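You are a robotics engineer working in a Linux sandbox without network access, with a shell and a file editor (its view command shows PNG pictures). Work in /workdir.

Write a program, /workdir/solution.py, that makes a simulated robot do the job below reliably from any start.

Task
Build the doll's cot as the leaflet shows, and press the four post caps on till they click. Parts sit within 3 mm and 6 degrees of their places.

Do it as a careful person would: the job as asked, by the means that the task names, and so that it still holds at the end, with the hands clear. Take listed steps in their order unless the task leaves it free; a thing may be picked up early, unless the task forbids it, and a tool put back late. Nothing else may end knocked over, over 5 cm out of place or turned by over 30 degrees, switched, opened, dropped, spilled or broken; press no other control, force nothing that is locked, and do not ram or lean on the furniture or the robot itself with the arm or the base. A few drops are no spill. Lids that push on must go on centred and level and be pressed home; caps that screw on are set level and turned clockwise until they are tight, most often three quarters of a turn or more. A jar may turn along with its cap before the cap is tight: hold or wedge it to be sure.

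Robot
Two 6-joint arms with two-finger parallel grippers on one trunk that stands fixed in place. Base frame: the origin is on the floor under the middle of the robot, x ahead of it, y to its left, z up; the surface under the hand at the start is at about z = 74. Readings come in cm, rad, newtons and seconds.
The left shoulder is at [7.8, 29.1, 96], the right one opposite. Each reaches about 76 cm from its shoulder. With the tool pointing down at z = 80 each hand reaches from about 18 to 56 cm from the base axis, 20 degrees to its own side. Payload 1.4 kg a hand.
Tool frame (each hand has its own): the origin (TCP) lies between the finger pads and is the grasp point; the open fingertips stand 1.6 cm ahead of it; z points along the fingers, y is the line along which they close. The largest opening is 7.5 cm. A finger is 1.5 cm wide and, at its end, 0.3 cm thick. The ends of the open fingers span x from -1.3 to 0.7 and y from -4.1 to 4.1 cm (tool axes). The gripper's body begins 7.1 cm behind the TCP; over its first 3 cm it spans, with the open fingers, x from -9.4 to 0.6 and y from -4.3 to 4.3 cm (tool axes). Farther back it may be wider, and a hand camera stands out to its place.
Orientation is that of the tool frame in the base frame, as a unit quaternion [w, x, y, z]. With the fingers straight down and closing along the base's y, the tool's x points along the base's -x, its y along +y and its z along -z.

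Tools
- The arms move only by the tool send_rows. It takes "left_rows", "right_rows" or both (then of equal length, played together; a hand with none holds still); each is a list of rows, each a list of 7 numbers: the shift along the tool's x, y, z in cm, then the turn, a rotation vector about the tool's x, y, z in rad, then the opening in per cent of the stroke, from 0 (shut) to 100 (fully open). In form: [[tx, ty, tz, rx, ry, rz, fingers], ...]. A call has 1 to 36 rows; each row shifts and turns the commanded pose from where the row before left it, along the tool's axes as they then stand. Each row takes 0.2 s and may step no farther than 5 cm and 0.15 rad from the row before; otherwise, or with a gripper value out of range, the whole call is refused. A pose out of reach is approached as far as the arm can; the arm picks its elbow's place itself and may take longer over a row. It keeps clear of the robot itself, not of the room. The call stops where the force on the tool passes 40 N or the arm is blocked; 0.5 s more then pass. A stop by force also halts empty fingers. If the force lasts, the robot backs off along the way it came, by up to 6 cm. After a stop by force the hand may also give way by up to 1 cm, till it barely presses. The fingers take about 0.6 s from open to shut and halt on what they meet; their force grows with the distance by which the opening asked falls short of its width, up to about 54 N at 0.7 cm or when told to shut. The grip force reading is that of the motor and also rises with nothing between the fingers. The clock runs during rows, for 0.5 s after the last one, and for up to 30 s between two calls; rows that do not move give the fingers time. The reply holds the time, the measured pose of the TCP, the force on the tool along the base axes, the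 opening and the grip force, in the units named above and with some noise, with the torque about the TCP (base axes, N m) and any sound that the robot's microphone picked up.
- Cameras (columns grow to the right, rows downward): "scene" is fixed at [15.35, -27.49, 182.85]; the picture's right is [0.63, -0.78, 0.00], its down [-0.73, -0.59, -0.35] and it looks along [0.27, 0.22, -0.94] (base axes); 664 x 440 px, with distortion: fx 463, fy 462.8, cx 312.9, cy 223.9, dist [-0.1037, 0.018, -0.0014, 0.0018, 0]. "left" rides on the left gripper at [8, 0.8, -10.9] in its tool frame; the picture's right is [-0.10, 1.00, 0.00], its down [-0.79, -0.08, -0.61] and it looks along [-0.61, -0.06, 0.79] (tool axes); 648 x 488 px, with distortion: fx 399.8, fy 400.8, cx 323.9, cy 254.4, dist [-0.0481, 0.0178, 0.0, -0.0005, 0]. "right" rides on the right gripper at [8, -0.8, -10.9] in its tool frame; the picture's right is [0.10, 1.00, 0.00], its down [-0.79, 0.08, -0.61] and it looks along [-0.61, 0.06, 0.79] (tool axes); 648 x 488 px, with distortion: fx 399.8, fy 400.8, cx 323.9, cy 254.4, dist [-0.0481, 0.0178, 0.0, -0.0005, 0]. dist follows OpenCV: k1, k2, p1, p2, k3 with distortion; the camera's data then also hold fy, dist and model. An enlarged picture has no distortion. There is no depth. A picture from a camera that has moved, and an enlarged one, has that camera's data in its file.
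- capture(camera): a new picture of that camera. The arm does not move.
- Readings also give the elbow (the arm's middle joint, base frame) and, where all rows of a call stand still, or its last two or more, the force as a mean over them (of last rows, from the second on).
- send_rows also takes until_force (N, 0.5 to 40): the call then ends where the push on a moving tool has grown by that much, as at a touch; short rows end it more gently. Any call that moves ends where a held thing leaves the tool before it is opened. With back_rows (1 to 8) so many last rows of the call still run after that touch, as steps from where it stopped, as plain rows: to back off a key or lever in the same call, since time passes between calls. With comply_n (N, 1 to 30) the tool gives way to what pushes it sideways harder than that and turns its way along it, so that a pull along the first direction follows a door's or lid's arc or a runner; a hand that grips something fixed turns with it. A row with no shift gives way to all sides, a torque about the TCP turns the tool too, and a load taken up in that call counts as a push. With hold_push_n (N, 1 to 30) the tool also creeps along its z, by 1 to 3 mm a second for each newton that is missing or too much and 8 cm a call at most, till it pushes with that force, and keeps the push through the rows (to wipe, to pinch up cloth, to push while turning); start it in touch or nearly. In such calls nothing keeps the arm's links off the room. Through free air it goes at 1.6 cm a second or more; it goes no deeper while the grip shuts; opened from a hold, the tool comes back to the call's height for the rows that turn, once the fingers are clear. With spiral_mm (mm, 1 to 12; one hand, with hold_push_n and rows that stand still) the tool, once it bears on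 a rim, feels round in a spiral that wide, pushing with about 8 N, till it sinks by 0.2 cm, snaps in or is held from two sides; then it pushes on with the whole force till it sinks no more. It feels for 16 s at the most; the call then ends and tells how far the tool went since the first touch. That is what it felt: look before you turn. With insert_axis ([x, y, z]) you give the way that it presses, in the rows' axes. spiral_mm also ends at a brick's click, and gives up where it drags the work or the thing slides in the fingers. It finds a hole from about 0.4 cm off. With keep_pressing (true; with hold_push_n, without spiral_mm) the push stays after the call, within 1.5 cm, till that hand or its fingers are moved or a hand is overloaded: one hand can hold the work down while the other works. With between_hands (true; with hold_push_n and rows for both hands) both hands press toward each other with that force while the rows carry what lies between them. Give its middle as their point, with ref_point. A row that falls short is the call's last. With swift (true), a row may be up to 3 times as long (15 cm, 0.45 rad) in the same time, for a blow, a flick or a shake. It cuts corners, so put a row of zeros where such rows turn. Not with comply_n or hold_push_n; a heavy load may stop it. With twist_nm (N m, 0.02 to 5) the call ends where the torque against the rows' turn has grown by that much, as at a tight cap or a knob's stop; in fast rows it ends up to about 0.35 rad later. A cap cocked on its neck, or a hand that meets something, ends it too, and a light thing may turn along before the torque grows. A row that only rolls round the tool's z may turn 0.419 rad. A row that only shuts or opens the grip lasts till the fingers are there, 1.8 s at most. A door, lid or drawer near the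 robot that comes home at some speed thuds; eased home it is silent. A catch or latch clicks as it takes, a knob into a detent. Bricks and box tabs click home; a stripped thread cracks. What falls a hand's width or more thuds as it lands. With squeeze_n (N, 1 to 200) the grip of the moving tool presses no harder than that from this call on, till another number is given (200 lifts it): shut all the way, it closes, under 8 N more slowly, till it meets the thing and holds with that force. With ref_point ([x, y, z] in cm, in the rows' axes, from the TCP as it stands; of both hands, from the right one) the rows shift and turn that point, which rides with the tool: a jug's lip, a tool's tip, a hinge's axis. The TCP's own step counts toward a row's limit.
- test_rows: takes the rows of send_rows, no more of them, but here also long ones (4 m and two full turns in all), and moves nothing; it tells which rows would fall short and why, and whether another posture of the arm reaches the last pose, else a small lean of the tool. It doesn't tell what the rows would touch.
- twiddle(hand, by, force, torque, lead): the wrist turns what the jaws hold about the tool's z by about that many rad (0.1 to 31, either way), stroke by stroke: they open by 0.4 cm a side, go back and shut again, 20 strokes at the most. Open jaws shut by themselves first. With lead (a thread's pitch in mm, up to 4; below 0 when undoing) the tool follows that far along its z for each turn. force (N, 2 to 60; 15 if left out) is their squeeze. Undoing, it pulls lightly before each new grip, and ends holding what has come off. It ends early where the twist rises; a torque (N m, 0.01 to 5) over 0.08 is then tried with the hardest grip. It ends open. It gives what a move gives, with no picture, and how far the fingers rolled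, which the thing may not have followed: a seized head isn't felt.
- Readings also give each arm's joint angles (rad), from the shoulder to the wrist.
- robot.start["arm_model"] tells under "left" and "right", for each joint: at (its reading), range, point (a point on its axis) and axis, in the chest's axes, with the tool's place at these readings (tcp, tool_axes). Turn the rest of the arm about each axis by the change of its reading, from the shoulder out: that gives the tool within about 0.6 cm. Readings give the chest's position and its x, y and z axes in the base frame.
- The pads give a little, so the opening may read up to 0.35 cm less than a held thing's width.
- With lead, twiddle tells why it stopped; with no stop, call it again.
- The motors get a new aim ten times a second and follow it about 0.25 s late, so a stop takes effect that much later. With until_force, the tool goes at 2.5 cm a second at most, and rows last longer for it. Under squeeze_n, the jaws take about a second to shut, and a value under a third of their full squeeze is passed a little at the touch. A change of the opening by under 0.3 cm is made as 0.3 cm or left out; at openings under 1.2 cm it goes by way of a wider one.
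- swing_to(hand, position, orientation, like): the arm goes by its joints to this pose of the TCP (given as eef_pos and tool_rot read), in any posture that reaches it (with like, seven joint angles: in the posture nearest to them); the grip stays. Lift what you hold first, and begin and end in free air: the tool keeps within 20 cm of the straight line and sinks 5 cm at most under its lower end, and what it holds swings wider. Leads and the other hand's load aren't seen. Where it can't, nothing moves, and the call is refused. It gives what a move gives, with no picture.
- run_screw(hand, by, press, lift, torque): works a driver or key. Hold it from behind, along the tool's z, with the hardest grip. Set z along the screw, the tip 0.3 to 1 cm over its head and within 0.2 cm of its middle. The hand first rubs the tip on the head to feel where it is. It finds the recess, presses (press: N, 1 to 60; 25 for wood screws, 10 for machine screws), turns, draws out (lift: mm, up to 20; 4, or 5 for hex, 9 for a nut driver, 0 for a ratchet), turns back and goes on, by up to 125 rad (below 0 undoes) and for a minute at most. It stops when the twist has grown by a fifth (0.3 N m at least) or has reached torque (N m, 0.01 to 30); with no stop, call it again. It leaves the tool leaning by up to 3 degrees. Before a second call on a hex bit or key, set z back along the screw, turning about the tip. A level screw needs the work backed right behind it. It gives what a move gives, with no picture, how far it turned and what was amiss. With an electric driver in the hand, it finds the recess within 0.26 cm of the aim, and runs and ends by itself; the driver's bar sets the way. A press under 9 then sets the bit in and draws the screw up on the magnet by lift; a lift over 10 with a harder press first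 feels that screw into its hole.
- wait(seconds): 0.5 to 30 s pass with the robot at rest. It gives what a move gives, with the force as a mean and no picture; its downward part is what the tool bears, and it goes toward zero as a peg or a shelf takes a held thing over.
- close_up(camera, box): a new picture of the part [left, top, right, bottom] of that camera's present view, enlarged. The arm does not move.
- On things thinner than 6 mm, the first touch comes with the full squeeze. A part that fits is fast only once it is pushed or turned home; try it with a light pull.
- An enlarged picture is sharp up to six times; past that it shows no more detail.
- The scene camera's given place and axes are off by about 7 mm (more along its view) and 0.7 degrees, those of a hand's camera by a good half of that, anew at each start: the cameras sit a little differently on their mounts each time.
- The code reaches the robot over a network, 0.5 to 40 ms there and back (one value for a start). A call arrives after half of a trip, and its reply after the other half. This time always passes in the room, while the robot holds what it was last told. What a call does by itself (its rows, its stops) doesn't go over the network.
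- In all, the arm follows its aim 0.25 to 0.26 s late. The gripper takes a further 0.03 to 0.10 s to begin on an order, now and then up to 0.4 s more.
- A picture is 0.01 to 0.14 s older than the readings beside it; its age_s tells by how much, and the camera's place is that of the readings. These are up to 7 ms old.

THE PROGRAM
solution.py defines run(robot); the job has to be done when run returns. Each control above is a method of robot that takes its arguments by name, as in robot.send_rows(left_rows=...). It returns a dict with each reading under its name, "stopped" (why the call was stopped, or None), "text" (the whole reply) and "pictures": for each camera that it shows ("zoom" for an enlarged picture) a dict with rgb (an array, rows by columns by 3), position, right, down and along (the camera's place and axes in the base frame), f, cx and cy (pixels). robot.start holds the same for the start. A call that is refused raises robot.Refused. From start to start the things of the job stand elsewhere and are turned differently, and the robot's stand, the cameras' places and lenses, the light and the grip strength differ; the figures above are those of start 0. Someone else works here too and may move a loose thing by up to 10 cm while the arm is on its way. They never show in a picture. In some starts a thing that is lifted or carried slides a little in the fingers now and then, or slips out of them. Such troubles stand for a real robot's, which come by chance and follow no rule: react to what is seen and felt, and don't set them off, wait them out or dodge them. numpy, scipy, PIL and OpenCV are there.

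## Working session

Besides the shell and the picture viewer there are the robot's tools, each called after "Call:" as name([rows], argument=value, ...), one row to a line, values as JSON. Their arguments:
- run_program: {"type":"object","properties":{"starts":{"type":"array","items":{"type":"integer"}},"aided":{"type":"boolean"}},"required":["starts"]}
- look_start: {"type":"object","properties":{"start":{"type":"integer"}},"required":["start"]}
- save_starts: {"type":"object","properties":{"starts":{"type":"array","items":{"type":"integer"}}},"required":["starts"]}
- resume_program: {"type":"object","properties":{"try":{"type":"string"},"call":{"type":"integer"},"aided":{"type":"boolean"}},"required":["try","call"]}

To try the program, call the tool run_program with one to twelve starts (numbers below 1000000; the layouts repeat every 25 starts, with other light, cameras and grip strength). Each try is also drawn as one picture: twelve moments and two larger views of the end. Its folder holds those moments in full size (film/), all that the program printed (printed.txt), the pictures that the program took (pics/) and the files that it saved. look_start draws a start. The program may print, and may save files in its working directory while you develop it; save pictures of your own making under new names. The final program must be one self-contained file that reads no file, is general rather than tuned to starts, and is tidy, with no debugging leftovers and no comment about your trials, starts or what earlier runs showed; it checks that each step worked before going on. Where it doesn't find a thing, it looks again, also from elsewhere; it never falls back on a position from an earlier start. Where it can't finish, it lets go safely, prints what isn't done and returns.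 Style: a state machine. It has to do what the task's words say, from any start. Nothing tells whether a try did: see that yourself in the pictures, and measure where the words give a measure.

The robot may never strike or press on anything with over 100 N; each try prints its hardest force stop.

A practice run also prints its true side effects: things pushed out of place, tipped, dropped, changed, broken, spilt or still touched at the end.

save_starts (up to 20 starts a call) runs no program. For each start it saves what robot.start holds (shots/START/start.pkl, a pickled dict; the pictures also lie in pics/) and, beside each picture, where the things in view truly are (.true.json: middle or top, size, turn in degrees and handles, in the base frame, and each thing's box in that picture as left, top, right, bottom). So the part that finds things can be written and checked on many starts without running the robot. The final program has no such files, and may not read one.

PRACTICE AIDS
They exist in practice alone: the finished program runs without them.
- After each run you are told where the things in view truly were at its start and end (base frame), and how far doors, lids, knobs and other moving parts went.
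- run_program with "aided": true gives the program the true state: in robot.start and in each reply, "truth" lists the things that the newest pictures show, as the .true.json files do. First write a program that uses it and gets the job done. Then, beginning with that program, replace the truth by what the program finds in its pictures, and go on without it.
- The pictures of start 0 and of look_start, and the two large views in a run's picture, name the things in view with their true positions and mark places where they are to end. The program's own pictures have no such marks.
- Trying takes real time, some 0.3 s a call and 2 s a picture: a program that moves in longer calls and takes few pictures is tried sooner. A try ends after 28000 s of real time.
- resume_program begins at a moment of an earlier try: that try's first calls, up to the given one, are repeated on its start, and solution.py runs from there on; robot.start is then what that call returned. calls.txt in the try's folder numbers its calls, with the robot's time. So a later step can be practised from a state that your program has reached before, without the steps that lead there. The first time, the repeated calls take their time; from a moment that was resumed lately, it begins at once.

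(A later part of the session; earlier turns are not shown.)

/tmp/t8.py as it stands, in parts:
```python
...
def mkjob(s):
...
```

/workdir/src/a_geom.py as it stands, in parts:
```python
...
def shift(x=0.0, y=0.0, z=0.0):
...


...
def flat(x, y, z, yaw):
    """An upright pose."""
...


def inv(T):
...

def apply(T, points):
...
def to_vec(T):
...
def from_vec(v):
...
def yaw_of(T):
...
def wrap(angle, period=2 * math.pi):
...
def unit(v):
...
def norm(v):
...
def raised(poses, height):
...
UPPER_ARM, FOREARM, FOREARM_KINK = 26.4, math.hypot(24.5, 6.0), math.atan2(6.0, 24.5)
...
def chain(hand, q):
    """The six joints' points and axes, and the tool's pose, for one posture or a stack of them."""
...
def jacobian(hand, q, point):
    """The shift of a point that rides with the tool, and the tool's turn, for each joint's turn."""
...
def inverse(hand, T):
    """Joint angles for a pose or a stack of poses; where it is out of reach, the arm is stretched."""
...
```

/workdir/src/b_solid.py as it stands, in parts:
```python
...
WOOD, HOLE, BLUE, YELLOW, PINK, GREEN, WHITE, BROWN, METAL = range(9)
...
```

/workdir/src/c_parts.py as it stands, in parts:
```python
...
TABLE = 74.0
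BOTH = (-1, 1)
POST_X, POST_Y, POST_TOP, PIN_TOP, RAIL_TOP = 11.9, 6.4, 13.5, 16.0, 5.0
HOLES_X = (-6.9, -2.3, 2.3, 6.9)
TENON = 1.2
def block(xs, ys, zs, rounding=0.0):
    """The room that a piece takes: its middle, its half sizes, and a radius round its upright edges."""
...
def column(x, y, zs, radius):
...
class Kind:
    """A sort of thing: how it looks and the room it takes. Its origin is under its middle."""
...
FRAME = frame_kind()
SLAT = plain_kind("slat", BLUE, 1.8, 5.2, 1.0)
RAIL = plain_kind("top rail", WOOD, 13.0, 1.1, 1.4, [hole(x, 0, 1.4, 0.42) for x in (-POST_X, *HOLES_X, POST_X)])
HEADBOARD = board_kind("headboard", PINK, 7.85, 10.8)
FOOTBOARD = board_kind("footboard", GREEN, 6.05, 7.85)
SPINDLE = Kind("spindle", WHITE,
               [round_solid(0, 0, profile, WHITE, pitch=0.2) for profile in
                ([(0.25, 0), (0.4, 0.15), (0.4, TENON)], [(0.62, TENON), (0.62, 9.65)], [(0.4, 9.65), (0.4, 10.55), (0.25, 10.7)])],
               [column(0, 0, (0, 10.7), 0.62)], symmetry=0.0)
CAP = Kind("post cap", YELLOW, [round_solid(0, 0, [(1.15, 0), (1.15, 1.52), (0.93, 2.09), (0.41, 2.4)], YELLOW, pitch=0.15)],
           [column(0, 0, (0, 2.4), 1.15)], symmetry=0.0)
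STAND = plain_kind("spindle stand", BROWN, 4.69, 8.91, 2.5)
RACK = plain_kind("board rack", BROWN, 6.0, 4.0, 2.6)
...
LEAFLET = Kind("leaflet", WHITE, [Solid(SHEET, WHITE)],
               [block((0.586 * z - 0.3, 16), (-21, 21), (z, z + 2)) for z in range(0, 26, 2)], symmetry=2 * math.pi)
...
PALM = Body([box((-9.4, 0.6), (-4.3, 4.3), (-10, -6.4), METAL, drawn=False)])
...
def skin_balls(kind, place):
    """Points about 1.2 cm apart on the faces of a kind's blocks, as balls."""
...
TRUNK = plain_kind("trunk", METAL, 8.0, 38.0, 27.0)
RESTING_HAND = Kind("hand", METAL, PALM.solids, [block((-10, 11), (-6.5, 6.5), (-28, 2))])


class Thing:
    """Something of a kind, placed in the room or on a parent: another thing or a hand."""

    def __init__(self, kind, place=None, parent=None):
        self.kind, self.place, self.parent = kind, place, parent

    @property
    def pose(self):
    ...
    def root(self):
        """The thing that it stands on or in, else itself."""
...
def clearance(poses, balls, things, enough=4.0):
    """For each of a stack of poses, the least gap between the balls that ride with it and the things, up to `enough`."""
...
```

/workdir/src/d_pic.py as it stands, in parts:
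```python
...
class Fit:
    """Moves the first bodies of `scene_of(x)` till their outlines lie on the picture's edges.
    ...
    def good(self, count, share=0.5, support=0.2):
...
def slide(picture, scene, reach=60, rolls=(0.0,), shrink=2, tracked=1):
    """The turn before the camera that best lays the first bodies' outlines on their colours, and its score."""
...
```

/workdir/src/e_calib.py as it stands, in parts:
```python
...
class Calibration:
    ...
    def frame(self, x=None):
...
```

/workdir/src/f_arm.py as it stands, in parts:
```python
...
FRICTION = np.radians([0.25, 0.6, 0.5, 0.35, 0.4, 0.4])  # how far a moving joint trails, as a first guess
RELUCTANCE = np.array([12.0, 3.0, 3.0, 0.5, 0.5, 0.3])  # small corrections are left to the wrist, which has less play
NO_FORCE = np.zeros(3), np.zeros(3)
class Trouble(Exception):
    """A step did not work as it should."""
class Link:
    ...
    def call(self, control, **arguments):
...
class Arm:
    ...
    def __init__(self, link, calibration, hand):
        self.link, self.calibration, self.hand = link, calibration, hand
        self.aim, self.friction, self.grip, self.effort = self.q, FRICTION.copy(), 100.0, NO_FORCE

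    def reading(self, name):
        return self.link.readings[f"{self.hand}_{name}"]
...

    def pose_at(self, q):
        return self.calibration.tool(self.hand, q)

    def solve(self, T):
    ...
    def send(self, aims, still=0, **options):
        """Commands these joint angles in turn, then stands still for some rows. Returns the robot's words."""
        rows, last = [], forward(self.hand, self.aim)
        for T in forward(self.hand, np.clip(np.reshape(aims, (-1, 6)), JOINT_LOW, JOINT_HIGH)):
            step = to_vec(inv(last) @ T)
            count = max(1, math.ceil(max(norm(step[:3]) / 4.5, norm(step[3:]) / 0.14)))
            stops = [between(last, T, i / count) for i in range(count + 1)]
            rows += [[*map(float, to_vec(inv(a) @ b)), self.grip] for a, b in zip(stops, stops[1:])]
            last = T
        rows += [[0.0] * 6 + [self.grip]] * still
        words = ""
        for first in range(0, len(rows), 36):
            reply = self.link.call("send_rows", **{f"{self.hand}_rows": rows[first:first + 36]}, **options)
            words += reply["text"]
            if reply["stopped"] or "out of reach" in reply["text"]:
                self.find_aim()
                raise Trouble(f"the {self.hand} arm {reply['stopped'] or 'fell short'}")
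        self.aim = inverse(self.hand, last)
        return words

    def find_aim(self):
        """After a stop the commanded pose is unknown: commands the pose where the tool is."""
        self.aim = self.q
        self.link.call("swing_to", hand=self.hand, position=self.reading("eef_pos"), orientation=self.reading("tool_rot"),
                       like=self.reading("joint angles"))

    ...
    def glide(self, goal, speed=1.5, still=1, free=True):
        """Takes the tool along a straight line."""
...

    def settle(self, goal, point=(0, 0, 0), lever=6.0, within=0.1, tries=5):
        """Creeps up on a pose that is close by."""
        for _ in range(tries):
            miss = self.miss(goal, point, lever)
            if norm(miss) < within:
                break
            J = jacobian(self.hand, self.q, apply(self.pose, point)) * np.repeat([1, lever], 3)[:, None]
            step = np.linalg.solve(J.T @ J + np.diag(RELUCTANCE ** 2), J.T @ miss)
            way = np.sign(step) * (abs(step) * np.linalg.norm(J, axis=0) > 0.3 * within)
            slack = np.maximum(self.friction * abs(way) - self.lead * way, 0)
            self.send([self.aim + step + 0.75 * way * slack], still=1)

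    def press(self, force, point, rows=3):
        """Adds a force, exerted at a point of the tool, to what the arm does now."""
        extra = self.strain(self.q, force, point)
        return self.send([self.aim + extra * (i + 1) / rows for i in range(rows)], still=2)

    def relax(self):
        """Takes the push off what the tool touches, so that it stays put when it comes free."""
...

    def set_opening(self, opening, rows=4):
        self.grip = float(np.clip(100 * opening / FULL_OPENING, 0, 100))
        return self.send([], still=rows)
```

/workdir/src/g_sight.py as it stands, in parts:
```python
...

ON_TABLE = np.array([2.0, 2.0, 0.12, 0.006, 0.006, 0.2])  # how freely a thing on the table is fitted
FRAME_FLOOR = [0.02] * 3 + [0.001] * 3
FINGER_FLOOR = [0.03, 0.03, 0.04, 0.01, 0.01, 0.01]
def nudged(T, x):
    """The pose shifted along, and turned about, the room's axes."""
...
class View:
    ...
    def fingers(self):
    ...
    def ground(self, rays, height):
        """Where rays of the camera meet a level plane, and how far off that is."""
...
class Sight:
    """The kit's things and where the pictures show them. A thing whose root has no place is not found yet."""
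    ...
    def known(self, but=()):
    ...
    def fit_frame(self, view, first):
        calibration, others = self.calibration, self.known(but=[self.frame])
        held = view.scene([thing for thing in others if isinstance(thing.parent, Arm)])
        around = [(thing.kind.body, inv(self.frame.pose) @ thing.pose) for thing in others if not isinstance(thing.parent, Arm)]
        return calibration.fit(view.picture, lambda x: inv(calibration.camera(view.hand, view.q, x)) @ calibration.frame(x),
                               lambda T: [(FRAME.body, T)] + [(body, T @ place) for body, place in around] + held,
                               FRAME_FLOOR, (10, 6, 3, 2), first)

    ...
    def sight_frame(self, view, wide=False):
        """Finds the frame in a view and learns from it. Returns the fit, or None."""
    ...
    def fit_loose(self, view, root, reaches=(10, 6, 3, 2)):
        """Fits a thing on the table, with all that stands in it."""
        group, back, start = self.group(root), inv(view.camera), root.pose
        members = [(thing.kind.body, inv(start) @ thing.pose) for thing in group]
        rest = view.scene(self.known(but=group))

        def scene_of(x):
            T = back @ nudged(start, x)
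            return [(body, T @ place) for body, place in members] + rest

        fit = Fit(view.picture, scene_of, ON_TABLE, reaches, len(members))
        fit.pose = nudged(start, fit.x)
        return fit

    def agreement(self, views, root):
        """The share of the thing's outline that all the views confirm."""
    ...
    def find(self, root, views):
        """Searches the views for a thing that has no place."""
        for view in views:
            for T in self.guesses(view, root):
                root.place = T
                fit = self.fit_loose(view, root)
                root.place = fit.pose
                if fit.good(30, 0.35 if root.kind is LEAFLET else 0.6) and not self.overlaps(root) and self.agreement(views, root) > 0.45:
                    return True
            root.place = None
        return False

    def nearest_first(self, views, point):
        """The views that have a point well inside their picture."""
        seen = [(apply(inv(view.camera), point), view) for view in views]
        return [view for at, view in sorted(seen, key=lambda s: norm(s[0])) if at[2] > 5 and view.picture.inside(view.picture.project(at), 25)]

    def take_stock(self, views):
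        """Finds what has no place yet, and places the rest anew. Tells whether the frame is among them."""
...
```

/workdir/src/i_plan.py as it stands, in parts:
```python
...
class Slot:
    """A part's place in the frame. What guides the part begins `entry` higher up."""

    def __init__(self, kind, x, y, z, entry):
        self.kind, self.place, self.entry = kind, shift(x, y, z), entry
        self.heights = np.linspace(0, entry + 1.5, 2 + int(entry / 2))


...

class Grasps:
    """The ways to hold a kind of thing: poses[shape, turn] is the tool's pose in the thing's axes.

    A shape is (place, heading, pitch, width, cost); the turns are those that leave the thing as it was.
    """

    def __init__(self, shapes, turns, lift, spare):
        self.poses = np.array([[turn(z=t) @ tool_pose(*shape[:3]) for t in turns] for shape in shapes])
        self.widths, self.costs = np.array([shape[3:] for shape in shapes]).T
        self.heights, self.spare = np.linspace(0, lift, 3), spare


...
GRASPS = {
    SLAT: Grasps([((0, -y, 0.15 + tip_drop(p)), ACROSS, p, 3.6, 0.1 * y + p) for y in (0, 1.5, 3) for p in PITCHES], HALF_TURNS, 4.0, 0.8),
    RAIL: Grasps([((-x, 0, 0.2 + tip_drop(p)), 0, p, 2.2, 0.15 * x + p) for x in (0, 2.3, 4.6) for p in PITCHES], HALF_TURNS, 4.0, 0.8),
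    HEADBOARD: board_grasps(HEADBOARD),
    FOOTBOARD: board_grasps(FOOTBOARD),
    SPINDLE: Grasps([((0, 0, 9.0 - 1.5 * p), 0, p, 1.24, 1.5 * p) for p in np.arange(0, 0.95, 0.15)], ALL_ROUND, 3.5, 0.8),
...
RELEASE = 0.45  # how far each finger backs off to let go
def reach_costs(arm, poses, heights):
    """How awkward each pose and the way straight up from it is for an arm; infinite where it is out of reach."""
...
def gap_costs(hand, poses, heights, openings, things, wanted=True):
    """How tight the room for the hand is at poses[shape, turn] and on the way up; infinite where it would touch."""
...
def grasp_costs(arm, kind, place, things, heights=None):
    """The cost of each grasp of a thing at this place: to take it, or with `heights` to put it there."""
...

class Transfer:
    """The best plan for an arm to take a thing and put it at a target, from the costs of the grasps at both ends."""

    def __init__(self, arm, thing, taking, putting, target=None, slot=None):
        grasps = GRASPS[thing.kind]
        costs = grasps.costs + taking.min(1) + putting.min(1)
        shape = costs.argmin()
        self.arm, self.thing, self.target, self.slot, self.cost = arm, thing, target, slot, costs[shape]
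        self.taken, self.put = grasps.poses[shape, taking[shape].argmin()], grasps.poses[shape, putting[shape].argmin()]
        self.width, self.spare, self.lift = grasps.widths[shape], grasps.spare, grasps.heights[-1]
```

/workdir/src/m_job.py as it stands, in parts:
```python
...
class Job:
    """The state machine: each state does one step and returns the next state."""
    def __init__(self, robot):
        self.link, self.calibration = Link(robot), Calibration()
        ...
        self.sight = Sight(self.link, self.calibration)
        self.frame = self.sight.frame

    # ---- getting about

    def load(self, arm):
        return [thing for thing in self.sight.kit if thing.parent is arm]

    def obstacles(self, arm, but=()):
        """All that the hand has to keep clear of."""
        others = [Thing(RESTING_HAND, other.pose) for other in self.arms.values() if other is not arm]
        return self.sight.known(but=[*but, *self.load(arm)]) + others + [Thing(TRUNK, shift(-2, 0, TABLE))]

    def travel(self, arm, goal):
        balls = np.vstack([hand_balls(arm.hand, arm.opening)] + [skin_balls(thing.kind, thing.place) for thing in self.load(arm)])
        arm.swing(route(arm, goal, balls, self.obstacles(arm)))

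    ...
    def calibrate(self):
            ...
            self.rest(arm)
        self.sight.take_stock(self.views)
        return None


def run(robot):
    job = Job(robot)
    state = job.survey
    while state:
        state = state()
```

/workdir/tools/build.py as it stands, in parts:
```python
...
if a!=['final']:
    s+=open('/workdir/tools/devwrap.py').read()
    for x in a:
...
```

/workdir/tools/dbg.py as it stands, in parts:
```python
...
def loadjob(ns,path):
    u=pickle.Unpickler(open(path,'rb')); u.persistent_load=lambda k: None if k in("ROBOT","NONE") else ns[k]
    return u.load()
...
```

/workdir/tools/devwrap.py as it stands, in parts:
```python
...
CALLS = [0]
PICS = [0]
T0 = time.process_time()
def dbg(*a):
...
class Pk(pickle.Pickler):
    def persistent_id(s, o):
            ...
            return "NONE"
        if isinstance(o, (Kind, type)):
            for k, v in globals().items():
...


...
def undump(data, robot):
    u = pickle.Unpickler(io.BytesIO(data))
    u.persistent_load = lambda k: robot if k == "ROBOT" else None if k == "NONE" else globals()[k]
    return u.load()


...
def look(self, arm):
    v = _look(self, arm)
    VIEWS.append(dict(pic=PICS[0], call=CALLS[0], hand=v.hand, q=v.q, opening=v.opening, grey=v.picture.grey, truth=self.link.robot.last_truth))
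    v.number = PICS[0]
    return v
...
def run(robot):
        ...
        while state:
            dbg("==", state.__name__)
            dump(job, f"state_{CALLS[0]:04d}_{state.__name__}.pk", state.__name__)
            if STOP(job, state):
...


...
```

```bash
cd /workdir; cat > /tmp/t9.py <<'E'
import sys; sys.path.insert(0,'/tmp')
from t8 import *
def cot_before(slot,F): return [Thing(FRAME,F)]+[Thing(s.kind,F@s.place) for s in SLOTS[:SLOTS.index(slot)]]
F0=flat(0,0,74,0)
FREE={}
for slot in SLOTS:
    g=GRASPS[slot.kind]
    FREE[slot]=gap_costs('right',F0@slot.place@g.poses,slot.heights,g.widths+2*RELEASE,cot_before(slot,F0))
    print(slot.kind.name,np.isfinite(FREE[slot]).mean().round(2),end='; ')
print()
for s in sorted(L):
    job=mkjob(s); kit=job.sight.kit; t0=time.time(); F=job.frame.pose
    pts=np.vstack([apply(t.pose,t.kind.body.corners[t.kind.body.corners[:,2]<1])[:,:2] for t in kit if t.parent is None])
    hull=ConvexHull(pts).equations
    sites=np.array([flat(x,y,74,a) for x in np.arange(24,62,2.) for y in np.arange(-36,24,2.) for a in np.arange(24)*math.pi/12])
    legs=np.array([(sx*POST_X,sy*POST_Y,0,1) for sx in BOTH for sy in BOTH])
    P=(legs@sites.transpose(0,2,1))[...,:2]
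    sites=sites[((P@hull[:,:2].T+hull[:,2]).max((1,2))<-0.5)]
    foot=np.array([(x,y,1.2,1.6) for x in np.linspace(-POST_X,POST_X,9) for y in np.linspace(-POST_Y,POST_Y,5)])
    fixed=[t for t in kit if t.kind in(STAND,RACK,LEAFLET,HEADBOARD,FOOTBOARD)]
    sites=sites[clearance(sites,foot,fixed)>1.5]; n0=len(sites)
    total=np.zeros(len(sites)); 
    for slot in SLOTS[3:5]+SLOTS[13:15]+SLOTS[:3]+SLOTS[5:13]+SLOTS[15:]:
        g=GRASPS[slot.kind]; best=np.full(len(sites),np.inf)
        if not len(sites): break
        for arm in job.arms.values():
            if slot.kind in(HEADBOARD,FOOTBOARD,SPINDLE):
                take=np.max([grasp_costs(arm,t.kind,t.pose,[k for k in fixed if k is not t]).min(1) for t in kit if t.kind is slot.kind],0)
            else: take=np.zeros(len(g.costs))+(3 if arm.hand=='left' and slot.kind is not CAP else 0)
            c=FREE[slot]+(take+g.costs)[:,None]
            if slot.kind in (SPINDLE,CAP): c[:,1::2]=np.inf
            ok=np.isfinite(c)
            if ok.any(): best=np.minimum(best,(reach_costs(arm,sites[:,None]@(slot.place@g.poses[ok]),slot.heights)+c[ok]).min(1))
        total=total+best; keep=np.isfinite(total); sites,total=sites[keep],total[keep]
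    if not len(sites): print(s,n0,'NONE at',slot.kind.name); continue
    d=np.linalg.norm(sites[:,:2,3]-F[:2,3],axis=1); a=abs(wrap(np.arctan2(sites[:,1,0],sites[:,0,0])-yaw_of(F),math.pi))
    k=(total+.15*d+1.5*a).argmin()
    loose=[t for t in kit if t.kind in(CAP,SLAT,RAIL)]
    print(s,n0,len(sites),'from',F[:2,3].round(),round(np.degrees(yaw_of(F))),'to',sites[k,:2,3],round(np.degrees(yaw_of(sites[k]))),'cost',total[k].round(1),total.min().round(1),'blockers',[t.kind.name for t in loose if clearance(sites[k],foot,[t])[0]<1],round(time.time()-t0,1))
E
python3 /tmp/t9.py
```

```text
slat 0.17; slat 0.17; slat 1.0; headboard 0.96; footboard 0.56; spindle 0.86; spindle 0.84; spindle 0.84; spindle 0.74; spindle 0.82; spindle 0.78; spindle 0.78; spindle 0.7; top rail 1.0; top rail 1.0; post cap 1.0; post cap 0.99; post cap 1.0; post cap 0.99; 
0 3386 573 from [ 44. -11.] 88 to [32. -6.] -90 cost 31.2 31.2 blockers ['post cap', 'post cap'] 3.4
1 2128 89 from [48. -9.] 95 to [36. -4.] -90 cost 30.8 30.8 blockers ['post cap'] 1.4
2 1892 1 from [54. -7.] 83 to [50. -4.] 60 cost 44.5 44.5 blockers [] 0.9
3 1526 NONE at top rail
4 3426 197 from [43. -4.] 87 to [38.  0.] 75 cost 29.4 29.4 blockers ['top rail', 'post cap'] 1.8
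5 1752 1407 from [ 37. -25.] 77 to [ 34. -16.] 75 cost 33.2 32.8 blockers [] 5.9
6 2348 2031 from [ 36. -14.] 90 to [ 36. -14.] 90 cost 32.5 29.5 blockers [] 8.5
7 2900 232 from [ 38. -10.] 86 to [32.  2.] -90 cost 26.0 26.0 blockers ['post cap'] 2.3
8 1942 308 from [ 43. -11.] 82 to [36. -4.] -150 cost 30.6 30.1 blockers ['slat', 'post cap'] 1.7
9 3204 437 from [43. -4.] 98 to [36.  4.] -90 cost 28.1 28.1 blockers ['top rail', 'post cap'] 2.8
10 3264 114 from [52. -7.] 92 to [42.  4.] -90 cost 32.7 32.7 blockers ['post cap'] 1.9
11 2238 70 from [ 47. -12.] 14 to [42. -4.] 15 cost 34.0 34.0 blockers ['post cap', 'post cap'] 1.4
12 2932 32 from [53. -4.] 90 to [44. -2.] 75 cost 34.1 34.0 blockers ['post cap'] 1.5
13 2394 59 from [43. -7.] 176 to [42. -8.] 60 cost 37.2 37.2 blockers ['slat'] 1.3
14 2402 103 from [53. -6.] 4 to [40.  4.] -90 cost 30.4 30.4 blockers ['post cap'] 1.6
15 2410 316 from [46. -3.] 8 to [36.  0.] 0 cost 28.8 28.8 blockers ['post cap', 'post cap'] 2.2
16 2382 1788 from [ 48. -12.] 180 to [36. -6.] -165 cost 30.4 30.1 blockers ['post cap', 'post cap'] 8.4
17 2136 610 from [ 40. -23.] 88 to [ 38. -12.] -135 cost 31.7 31.7 blockers ['post cap', 'post cap'] 3.0
18 1542 NONE at top rail
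19 1022 471 from [ 41. -19.] 179 to [40. -4.] 15 cost 32.4 32.2 blockers ['post cap', 'post cap', 'post cap'] 2.2
20 2648 19 from [ 49. -20.] 142 to [ 44. -12.] 45 cost 37.3 37.3 blockers ['post cap', 'post cap'] 1.0
21 2236 29 from [ 50. -13.] 28 to [ 46. -12.] 45 cost 40.6 40.6 blockers [] 0.6
22 932 760 from [ 40. -24.] 90 to [ 40. -24.] 90 cost 30.4 29.8 blockers [] 3.6
23 2214 30 from [ 47. -22.] 86 to [ 44. -14.] -120 cost 38.7 38.7 blockers ['post cap'] 0.7
```

```bash
cd /workdir; python3 - <<'E'
s=open('src/g_sight.py').read()
s=s.replace('''ON_TABLE = np.array([2.0, 2.0, 0.12, 0.006, 0.006, 0.2])  # how freely a thing on the table is fitted
''','''# How freely things are fitted: shifts in cm and turns in rad, in the room's axes or, in a hand, the tool's.
ON_TABLE = np.array([1.0, 1.0, 0.25, 0.006, 0.006, 0.1])
IN_PLACE = np.array([0.05, 0.05, 0.4, 0.03, 0.03, 0.01])
IN_HAND = np.array([0.12, 0.06, 0.12, 0.012, 0.01, 0.012])
SLID = np.array([0.6, 0.06, 0.6, 0.012, 0.12, 0.012])
''')
s=s.replace('''        members = [(thing.kind.body, inv(start) @ thing.pose) for thing in group]
        rest = view.scene(self.known(but=group))
''','''        members = [(thing.kind.body, inv(start) @ thing.pose) for thing in group]
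        start, rest = flat(*start[:2, 3], TABLE, yaw_of(start)), view.scene(self.known(but=group))
''')
s=s.replace('''    def nearest_first(self''','''    def sight_loose(self, view, root):
        """Finds a thing on the table anew, where it was or elsewhere in the view."""
        was, group = root.place, self.group(root)
        scene = view.scene(group + self.known(but=group))
        for reach in (0, 50):
            if reach:
                middle = apply(slide(view.picture, scene, reach, tracked=len(group))[0] @ scene[0][1], (0, 0, root.kind.height / 2))
                root.place = flat(*view.ground(unit(middle), TABLE + root.kind.height / 2)[0][:2], TABLE, yaw_of(was))
            fit = self.fit_loose(view, root, (16, 10, 6, 3, 2))
            if fit.good(30, 0.6, 0.3):
                root.place = fit.pose
                return fit
        root.place = None
        return self.find(root, [view])

    def nearest_first(self''')
s=s.replace('''self.agreement(views, root) > 0.45:
                    return True
            root.place = None
        return False''','''self.agreement(views, root) > 0.45:
                    return fit
            root.place = None
        return None''')
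s+='''
    # ---- parts in a hand or in the frame

    def fit_placed(self, view, part):
        start, back, rest = part.pose, inv(view.camera), view.scene(self.known(but=[part]))
        return Fit(view.picture, lambda x: [(part.kind.body, back @ nudged(start, x))] + rest, IN_PLACE, (8, 4, 2))

    def sight_held(self, view, part):
        """Finds how a part lies between the fingers. `belief` is what was known before: a place and its spread."""
        tool, rest = inv(view.camera) @ part.parent.pose, view.scene(self.known(but=[part]))
        for (start, spread), reaches in ((part.belief, (8, 4, 2)), ((part.place, np.diag(SLID)), (30, 18, 10, 6, 3, 2))):
            fit = Fit(view.picture, lambda u: [(part.kind.body, tool @ from_vec(spread @ u) @ start)] + rest, np.ones(6), reaches)
            if fit.good(25, 0.5, 0.15) and norm(fit.x) < 4.5:
                part.place = from_vec(spread @ fit.x) @ start
                if view.hand != part.parent.hand or start is not part.belief[0]:
                    doubt = spread @ np.linalg.inv(fit.info) @ spread.T + np.diag(IN_HAND / 4) ** 2
                    part.belief = part.place, np.linalg.cholesky(doubt)
                return fit
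        return None
'''
s=s.replace('''        calibration, others = self.calibration, self.known(but=[self.frame])
''','''        calibration, others = self.calibration, self.known(but=[self.frame])
        rails = [thing for thing in others if thing.kind is RAIL and thing.parent is self.frame]
        others = rails + [thing for thing in others if thing not in rails]
''').replace("FRAME_FLOOR, (10, 6, 3, 2), first)","FRAME_FLOOR, (10, 6, 3, 2), first, 1 + len(rails))")
open('src/g_sight.py','w').write(s)

s=open('src/c_parts.py').read()
s=s.replace('''RESTING_HAND = Kind("hand", METAL, PALM.solids, [block((-10, 11), (-6.5, 6.5), (-28, 2))])
''','''HAND = Kind("hand", METAL, PALM.solids,
            [block((-0.9 * (2.2 - z), 0.7), (-5, 5), (z, z + 1)) for z in np.arange(-7.4, 1)]
            + [block((-9.5, 0.7), (-6, 6), (-12, -6.6)), column(-4.4, 0, (-28, -12), 4.5), block((0, 10.5), (-2.8, 2.8), (-14, -9.5))])
FOREARM_TUBE = Kind("forearm", METAL, PALM.solids, [column(0, 0, (-4, FOREARM + 4), 5.5)])
''')
s=s.replace('''        self.kind, self.place, self.parent = kind, place, parent
''','''        self.kind, self.place, self.parent, self.belief = kind, place, parent, None
''')
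open('src/c_parts.py','w').write(s)

s=open('src/f_arm.py').read()
i,j=s.index("    def settle(self"),s.index("    def press(self")
s=s[:i]+'''    def creep(self, goal, point, lever):
        """One small step to a pose. A joint that turns back first has its friction to cross."""
        J = jacobian(self.hand, self.q, apply(self.pose, point)) * np.repeat([1, lever], 3)[:, None]
        step = np.linalg.solve(J.T @ J + np.diag(RELUCTANCE ** 2), J.T @ self.miss(goal, point, lever))
        way = np.sign(step) * (abs(step) * np.linalg.norm(J, axis=0) > 0.02)
        slack = np.maximum(self.friction - self.lead * way, 0) * (way != self.ways)
        return self.send([self.aim + abs(way) * step + 0.8 * way * slack], still=1)

    def settle(self, goal, point=(0, 0, 0), lever=6.0, within=0.1, tries=4):
        for _ in range(tries):
            if norm(self.miss(goal, point, lever)) < within:
                break
            self.creep(goal, point, lever)

'''+s[j:]
s=s.replace('''self.q, FRICTION.copy(), 100.0, NO_FORCE
''','''self.q, FRICTION.copy(), 100.0, NO_FORCE
        self.ways = np.zeros(6)  # how each joint last moved, as long as it is still pulled that way
''')
s=s.replace('''        words = ""
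        for first''','''        words, was = "", self.q
        for first''')
s=s.replace('''        self.aim = inverse(self.hand, last)
''','''        aim, went = inverse(self.hand, last), self.q - was
        self.ways = np.where(abs(aim - self.aim) < 1e-4, self.ways, np.sign(went) * (abs(went) > 6e-4) * (went * (aim - self.q) > 0))
        self.aim = aim
''')
s=s.replace('''        self.aim = self.q
        self.link.call("swing_to"''','''        self.aim, self.ways = self.q, np.zeros(6)
        self.link.call("swing_to"''')
s=s.replace("def set_opening(self, opening, rows=4):","def set_opening(self, opening):").replace("return self.send([], still=rows)","return self.send([], still=2)")
s=s.replace('''    def pose_at(self, q):''','''    def limbs(self):
        """The hand and the forearm, as things to keep clear of."""
        elbow, wrist = chain(self.hand, self.q)[0][2:4]
        along = unit(wrist - elbow)
        side = unit(np.cross((0, 0, 1), along))
        return [Thing(HAND, self.pose), Thing(FOREARM_TUBE, pose(np.c_[side, np.cross(along, side), along], elbow))]

    def pose_at(self, q):''')
open('src/f_arm.py','w').write(s)

s=open('src/i_plan.py').read()
s=s.replace('''    def __init__(self, kind, x, y, z, entry):
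        self.kind, self.place, self.entry = kind, shift(x, y, z), entry
''','''    def __init__(self, kinds, x, y, z, entry):
        self.kinds, self.place, self.entry = kinds, shift(x, y, z), entry
''')
i,j=s.index("SLOTS = "),s.index("\n\nclass Grasps")
s=s[:i]+'''BOARDS = (HEADBOARD, FOOTBOARD)
STEPS = [[Slot((SLAT,), x, 0, 3.8, 1.2) for x in (-6.8, 0, 6.8)],
         [Slot(BOARDS, s * POST_X, 0, RAIL_TOP, POST_TOP - RAIL_TOP) for s in BOTH],
         [Slot((SPINDLE,), x, s * POST_Y, RAIL_TOP - TENON, TENON) for s in BOTH for x in HOLES_X],
         [Slot((RAIL,), 0, s * POST_Y, POST_TOP, PIN_TOP - POST_TOP) for s in BOTH],
         [Slot((CAP,), sx * POST_X, sy * POST_Y, 14.9, PIN_TOP - 14.9) for sx in BOTH for sy in BOTH]]
SLOTS = [slot for step in STEPS for slot in step]
'''+s[j:]
i=s.index("class Transfer")
s=s[:i]+'''class Transfer:
    """The best plan for an arm to take a thing and put it somewhere, from the costs of the grasps at both ends.

    `target` is where the thing ends: in the frame's axes if it goes into a slot, else in the room's.
    """

    def __init__(self, arm, thing, taking, putting, target, slot=None):
        grasps = GRASPS[thing.kind]
        costs = grasps.costs + taking.min(1) + putting.min(1)
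        shape = costs.argmin()
        self.arm, self.thing, self.slot, self.cost = arm, thing, slot, costs[shape]
        self.grasp = grasps.poses[shape, taking[shape].argmin()]
        self.target = target @ grasps.poses[shape, putting[shape].argmin()] @ inv(self.grasp)
        self.width, self.spare, self.lift = grasps.widths[shape], grasps.spare, grasps.heights[-1]


def cheapest(plans):
    return min((plan for plan in plans if np.isfinite(plan.cost)), key=lambda plan: plan.cost, default=None)
'''
open('src/i_plan.py','w').write(s)

s=open('src/m_job.py').read()
s=s.replace('''        others = [Thing(RESTING_HAND, other.pose) for other in self.arms.values() if other is not arm]
        return self.sight.known(but=[*but, *self.load(arm)]) + others + [Thing(TRUNK, shift(-2, 0, TABLE))]
''','''        return self.sight.known(but=[*but, *self.load(arm)]) + self.other(arm).limbs() + [Thing(TRUNK, shift(-2, 0, TABLE))]
''').replace('''    def load(self, arm):
        return [thing for thing in self.sight.kit if thing.parent is arm]
''','''    def other(self, arm):
        return next(other for other in self.arms.values() if other is not arm)

    def load(self, arm):
        return [thing for thing in self.sight.kit if arm in (thing.parent, thing.root.parent)]
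''').replace("skin_balls(thing.kind, thing.place) for thing in self.load(arm)]","skin_balls(thing.kind, inv(arm.pose) @ thing.pose) for thing in self.load(arm)]")
s=s.replace('''        self.frame = self.sight.frame
''','''        self.frame, self.filled, self.plan, self.skipped = self.sight.frame, {}, None, set()
''')
i=s.index("        self.sight.take_stock(self.views)\n        return None")
s=s[:i]+'''        self.sight.take_stock(self.views)
        self.views = []
        return self.choose

    def spare_parts(self, slot):
        return [thing for thing in self.sight.known() if thing.kind in slot.kinds and thing.parent is not self.frame]

    def direct_plan(self, slot):
        plans = []
        for arm in self.arms.values():
            puttings = {kind: grasp_costs(arm, kind, self.frame.pose @ slot.place, self.sight.known(), slot.heights) for kind in slot.kinds}
            for part in self.spare_parts(slot):
                if np.isfinite(puttings[part.kind]).any():
                    taking = grasp_costs(arm, part.kind, part.pose, self.sight.known(but=[part]))
                    plans.append(Transfer(arm, part, taking, puttings[part.kind], slot.place, slot))
        return cheapest(plans)

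    def choose(self):
        for step in STEPS:
            slots = [slot for slot in step if slot not in self.filled and slot not in self.skipped]
            for slot in sorted(slots, key=lambda slot: -apply(self.frame.pose, slot.place[:3, 3])[0]):
                self.plan = self.direct_plan(slot)
                if self.plan:
                    return self.take
                self.skipped.add(slot)
        return None

    def take(self):
        plan = self.plan
        arm, thing = plan.arm, plan.thing
        self.rest(self.other(arm))
        arm.set_opening(plan.width + 2 * plan.spare)
        was = thing.pose
        self.travel(arm, raised(was @ plan.grasp, plan.lift))
        if not self.sight.sight_loose(self.sight.look(arm), thing.root):
            raise Trouble(f"the {thing.kind.name} is gone")
        change = to_vec(inv(was) @ thing.pose)
        if norm(change[:3]) > 1.5 or norm(change[3:]) > 0.2:
            return self.choose
        goal = thing.pose @ plan.grasp
        arm.glide(raised(goal, 2.5))
        arm.glide(raised(goal, 0.4))
        arm.settle(goal, within=0.12, tries=3)
        dbg("grasp miss", arm.miss(goal, (0, 0, 0), 6), "change", change)
        arm.set_opening(plan.width + 0.3)
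        arm.set_opening(0)
        dbg("opening", arm.opening, plan.width)
        if not -0.5 < arm.opening - plan.width < 0.3:
            raise Trouble(f"the fingers missed the {thing.kind.name}")
        off = to_vec(inv(arm.pose) @ goal) * [1, 0, 1, 0, 1, 0]
        thing.place, thing.parent = from_vec(off) @ inv(plan.grasp), arm
        thing.belief = thing.place, np.diag(IN_HAND)
        arm.glide(raised(arm.pose, plan.lift), free=False)
        return self.insert

    def aim_at(self, plan, height):
        """The tool's pose that has the held part so high above its place."""
        return raised(self.frame.pose @ plan.target, height) @ inv(plan.thing.place)

    def offset(self, plan):
        """Where the held part's foot is, in the axes of its place."""
        return (inv(self.frame.pose @ plan.target) @ plan.thing.pose)[:3, 3]

    def sight_both(self, arm, part):
        view = self.sight.look(arm)
        if not self.sight.sight_frame(view, wide=True):
            raise Trouble("the frame is out of sight")
        if not self.sight.sight_held(view, part):
            raise Trouble(f"the {part.kind.name} is not seen in the hand")

    def insert(self):
        plan = self.plan
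        arm, part, entry = plan.arm, plan.thing, plan.slot.entry
        lever = max(6.0, part.kind.half.max())
        self.travel(arm, self.aim_at(plan, entry + 1.5))
        for attempt in range(5):
            self.sight_both(arm, part)
            for look in range(3):
                foot = part.place[:3, 3]
                height = self.offset(plan)[2]
                for stop in np.arange(entry + 0.5, height - 0.3, 0.5)[::-1]:
                    arm.creep(self.aim_at(plan, stop), foot, lever)
                arm.settle(self.aim_at(plan, entry + 0.5), foot, lever, 0.07)
                before = arm.miss(self.aim_at(plan, entry + 0.5), foot, lever)
                self.sight_both(arm, part)
                miss = arm.miss(self.aim_at(plan, entry + 0.5), part.place[:3, 3], lever)
                dbg("miss", before, "seen", miss)
                if norm(miss[:2]) < 0.12:
                    break
            foot = part.place[:3, 3]
            for stop in (0.3, 0.1, -0.15):
                arm.creep(self.aim_at(plan, entry + stop), foot, lever)
                dbg("  creep", self.offset(plan) - [0, 0, entry])
            arm.glide(raised(arm.pose, -0.5), free=False)
            dbg("  glide", self.offset(plan) - [0, 0, entry])
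            arm.press((0, 0, -4), foot)
            dbg("  press", self.offset(plan) - [0, 0, entry])
            if self.offset(plan)[2] < entry - 0.45:
                break
            arm.relax()
            arm.glide(self.aim_at(plan, entry + 1.2), free=False)
        else:
            raise Trouble(f"the {part.kind.name} does not go in")
        arm.glide(raised(arm.pose, -max(self.offset(plan)[2], 0)), speed=0.8, free=False)
        dbg("  down", self.offset(plan))
        for force in (5, 5, 5, 5, 5) if part.kind is CAP else (4, 4):
            words = arm.press((0, 0, -force), foot)
            dbg("  home", self.offset(plan), arm.reading("ft_force"))
            if "click" in words or part.kind is not CAP and self.offset(plan)[2] < 0.1:
                break
        arm.relax()
        arm.set_opening(plan.width + 2 * RELEASE)
        part.place, part.parent = plan.target, self.frame
        self.filled[plan.slot] = part
        arm.glide(raised(arm.pose, 3.0))
        view = self.sight.look(arm)
        self.sight.sight_frame(view)
        fit = self.sight.fit_placed(view, part)
        dbg("placed", fit.count, round(fit.share, 2), fit.x)
        return self.choose


def run(robot):
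    job = Job(robot)
    state = job.survey
    while state:
        state = state()
'''
open('src/m_job.py','w').write(s)

s=open('tools/devwrap.py').read()
s=s.replace('''

def run(robot):''','''
def fs(f):
    return f and f"n={f.count} {f.share:.2f} {f.support:.2f} x={f.x.round(2)}"
_sh = Sight.sight_held
def sight_held(self, view, part):
    f = _sh(self, view, part)
    dbg("  held in", view.number, fs(f))
    return f
Sight.sight_held = sight_held
_sl = Sight.sight_loose
def sight_loose(self, view, root):
    f = _sl(self, view, root)
    dbg("  loose", root.kind.name, view.number, fs(f))
    return f
Sight.sight_loose = sight_loose


def run(robot):''')
s=s.replace('''            dbg("==", state.__name__)
''','''            p = getattr(job, "plan", None)
            dbg("==", state.__name__, *([p.arm.hand, p.thing.kind.name, p.thing.pose[:2, 3].round(), "to", p.target[:3, 3].round(1), f"pitch {math.acos(min(1, -p.grasp[2, 2])):.2f} at", p.grasp[:3, 3].round(1), f"cost {p.cost:.1f}"] if p and state.__name__ in ("take", "drag") else []))
''')
s=s.replace('''        if isinstance(o, (Kind, type)):''','''        if isinstance(o, Slot):
            return SLOTS.index(o)
        if isinstance(o, (Kind, type)):''').replace('''None if k == "NONE" else globals()[k]''','''None if k == "NONE" else SLOTS[k] if isinstance(k, int) else globals()[k]''')
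s=s.replace('''grey=v.picture.grey, truth''','''grey=v.picture.grey, x=self.calibration.x.copy(), poses=[None if t.root.place is None else t.pose for t in self.kit], truth''')
open('tools/devwrap.py','w').write(s)
s=open('tools/dbg.py').read()
s=s.replace('''None if k in("ROBOT","NONE") else ns[k]''','''None if k in("ROBOT","NONE") else ns['SLOTS'][k] if isinstance(k,int) else ns[k]''')
open('tools/dbg.py','w').write(s)
E
cat > exp/all.py <<'E'
END = lambda job: print("filled", len(job.filled), CALLS, PICS, round(time.process_time()-T0))
E
python3 tools/build.py exp/all.py
```

```text
(no output)
```

Call:
run_program(starts=[22,9], aided=true)

```text
start 22: the program ran to its end; ended at 218 s after 111 calls; force stops 0; side effects: none; picture: runs/016_start22/film.png
truly, at the start (base frame, cm): cot frame middle [41.5, -24.5, 82.0], turned -90.0 degrees; bed slat middle [53.9, -41.3, 74.5], turned -7.0 degrees; bed slat middle [60.5, -59.3, 74.5], turned -140.0 degrees; headboard middle [50.8, 9.9, 80.2], turned -92.0 degrees; footboard middle [50.6, 2.3, 78.7], turned -92.0 degrees; cot spindle middle [34.7, 7.5, 80.6], turned 173.0 degrees; cot spindle middle [34.2, 3.0, 80.6], turned 173.0 degrees; cot spindle middle [33.6, -1.4, 80.6], turned 173.0 degrees; cot spindle middle [33.1, -5.9, 80.6], turned 173.0 degrees; cot spindle middle [39.6, 6.9, 80.6], turned 173.0 degrees; cot spindle middle [39.1, 2.4, 80.6], turned 173.0 degrees; cot spindle middle [38.6, -2.0, 80.6], turned 173.0 degrees; cot spindle middle [38.0, -6.5, 80.6], turned 173.0 degrees; top rail middle [30.3, -57.3, 74.7], turned -89.0 degrees; top rail middle [39.1, -54.9, 74.7], turned 93.0 degrees; post cap middle [27.0, -18.6, 75.2], turned -71.0 degrees
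truly, at the end (base frame, cm): cot frame middle [41.5, -24.5, 82.0], turned -90.0 degrees; bed slat middle [41.4, -24.5, 78.3], turned 90.0 degrees; bed slat middle [60.5, -59.3, 74.5], turned -140.0 degrees; bed slat middle [41.5, -17.7, 78.3], turned -90.0 degrees; headboard middle [50.8, 9.9, 80.2], turned -92.0 degrees; footboard middle [50.6, 2.3, 78.7], turned -92.0 degrees; cot spindle middle [34.7, 7.5, 80.6], turned 173.0 degrees; cot spindle middle [34.2, 3.0, 80.6], turned 173.0 degrees; cot spindle middle [33.6, -1.4, 80.6], turned 173.0 degrees; cot spindle middle [33.1, -5.9, 80.6], turned 173.0 degrees; cot spindle middle [39.6, 6.9, 80.6], turned 173.0 degrees; cot spindle middle [39.1, 2.4, 80.6], turned 173.0 degrees; cot spindle middle [38.6, -2.0, 80.6], turned 173.0 degrees; top rail middle [30.3, -57.3, 74.7], turned -89.0 degrees; top rail middle [39.1, -54.9, 74.7], turned 93.0 degrees; post cap middle [26.9, 0.2, 75.2], turned 48.0 degrees
EXC e "solution.py", line 1718, in run
    state = job.step(state) if hasattr(job, "step") else state()
                                                         ~~~~~^^
  File "solution.py", line 1519, in take
    raise Trouble(f"the {thing.kind.name} is gone")
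<run_path>.Trouble: the headboard is gone

filled 2 [111] [28] 26

start 9: the program ran to its end; ended at 201 s after 97 calls; force stops 0; side effects: cot slat2 is still touched; picture: runs/016_start9/film.png
truly, at the start (base frame, cm): cot frame middle [43.0, -3.6, 82.0], turned -82.0 degrees; bed slat middle [48.6, -28.9, 74.5], turned 90.0 degrees; bed slat middle [54.5, -39.6, 74.5], turned -18.0 degrees; bed slat middle [62.4, -51.3, 74.5], turned -90.0 degrees; headboard middle [62.3, 26.8, 80.2], turned -124.0 degrees; footboard middle [58.1, 20.5, 78.7], turned -124.0 degrees; cot spindle middle [31.0, 36.2, 80.6], turned -161.0 degrees; cot spindle middle [32.4, 31.9, 80.6], turned -161.0 degrees; cot spindle middle [33.9, 27.7, 80.6], turned -161.0 degrees; cot spindle middle [35.3, 23.4, 80.6], turned -161.0 degrees; cot spindle middle [35.7, 37.8, 80.6], turned -161.0 degrees; cot spindle middle [37.2, 33.5, 80.6], turned -161.0 degrees; cot spindle middle [38.6, 29.3, 80.6], turned -161.0 degrees; cot spindle middle [40.1, 25.0, 80.6], turned -161.0 degrees; top rail middle [38.0, -34.5, 74.7], turned -90.0 degrees; top rail middle [28.7, -22.7, 74.7], turned -92.0 degrees
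truly, at the end (base frame, cm): cot frame middle [43.0, -3.6, 82.0], turned -82.0 degrees; bed slat middle [48.6, -28.9, 74.5], turned 90.0 degrees; bed slat middle [43.8, -10.4, 78.3], turned -82.0 degrees; bed slat middle [61.9, -51.4, 77.5], turned -91.0 degrees; headboard middle [62.3, 26.8, 80.2], turned -124.0 degrees; footboard middle [58.1, 20.5, 78.7], turned -124.0 degrees; cot spindle middle [31.0, 36.2, 80.6], turned -161.0 degrees; cot spindle middle [32.4, 31.9, 80.6], turned -161.0 degrees; cot spindle middle [33.9, 27.7, 80.6], turned -161.0 degrees; cot spindle middle [35.3, 23.4, 80.6], turned -161.0 degrees; cot spindle middle [35.7, 37.8, 80.6], turned -161.0 degrees; cot spindle middle [37.2, 33.5, 80.6], turned -161.0 degrees; cot spindle middle [38.6, 29.3, 80.6], turned -161.0 degrees; cot spindle middle [40.1, 25.0, 80.6], turned -161.0 degrees; top rail middle [38.0, -34.5, 74.7], turned -90.0 degrees; top rail middle [28.7, -22.7, 74.7], turned -92.0 degrees
EXC ution.py", line 1438, in travel
    arm.swing(route(arm, goal, balls, self.obstacles(arm)))
              ~~~~~^^^^^^^^^^^^^^^^^^^^^^^^^^^^^^^^^^^^^^^
  File "solution.py", line 1298, in route
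    raise Trouble(f"the {hand} arm finds no free way")
<run_path>.Trouble: the right arm finds no free way

filled 1 [97] [26] 29
```

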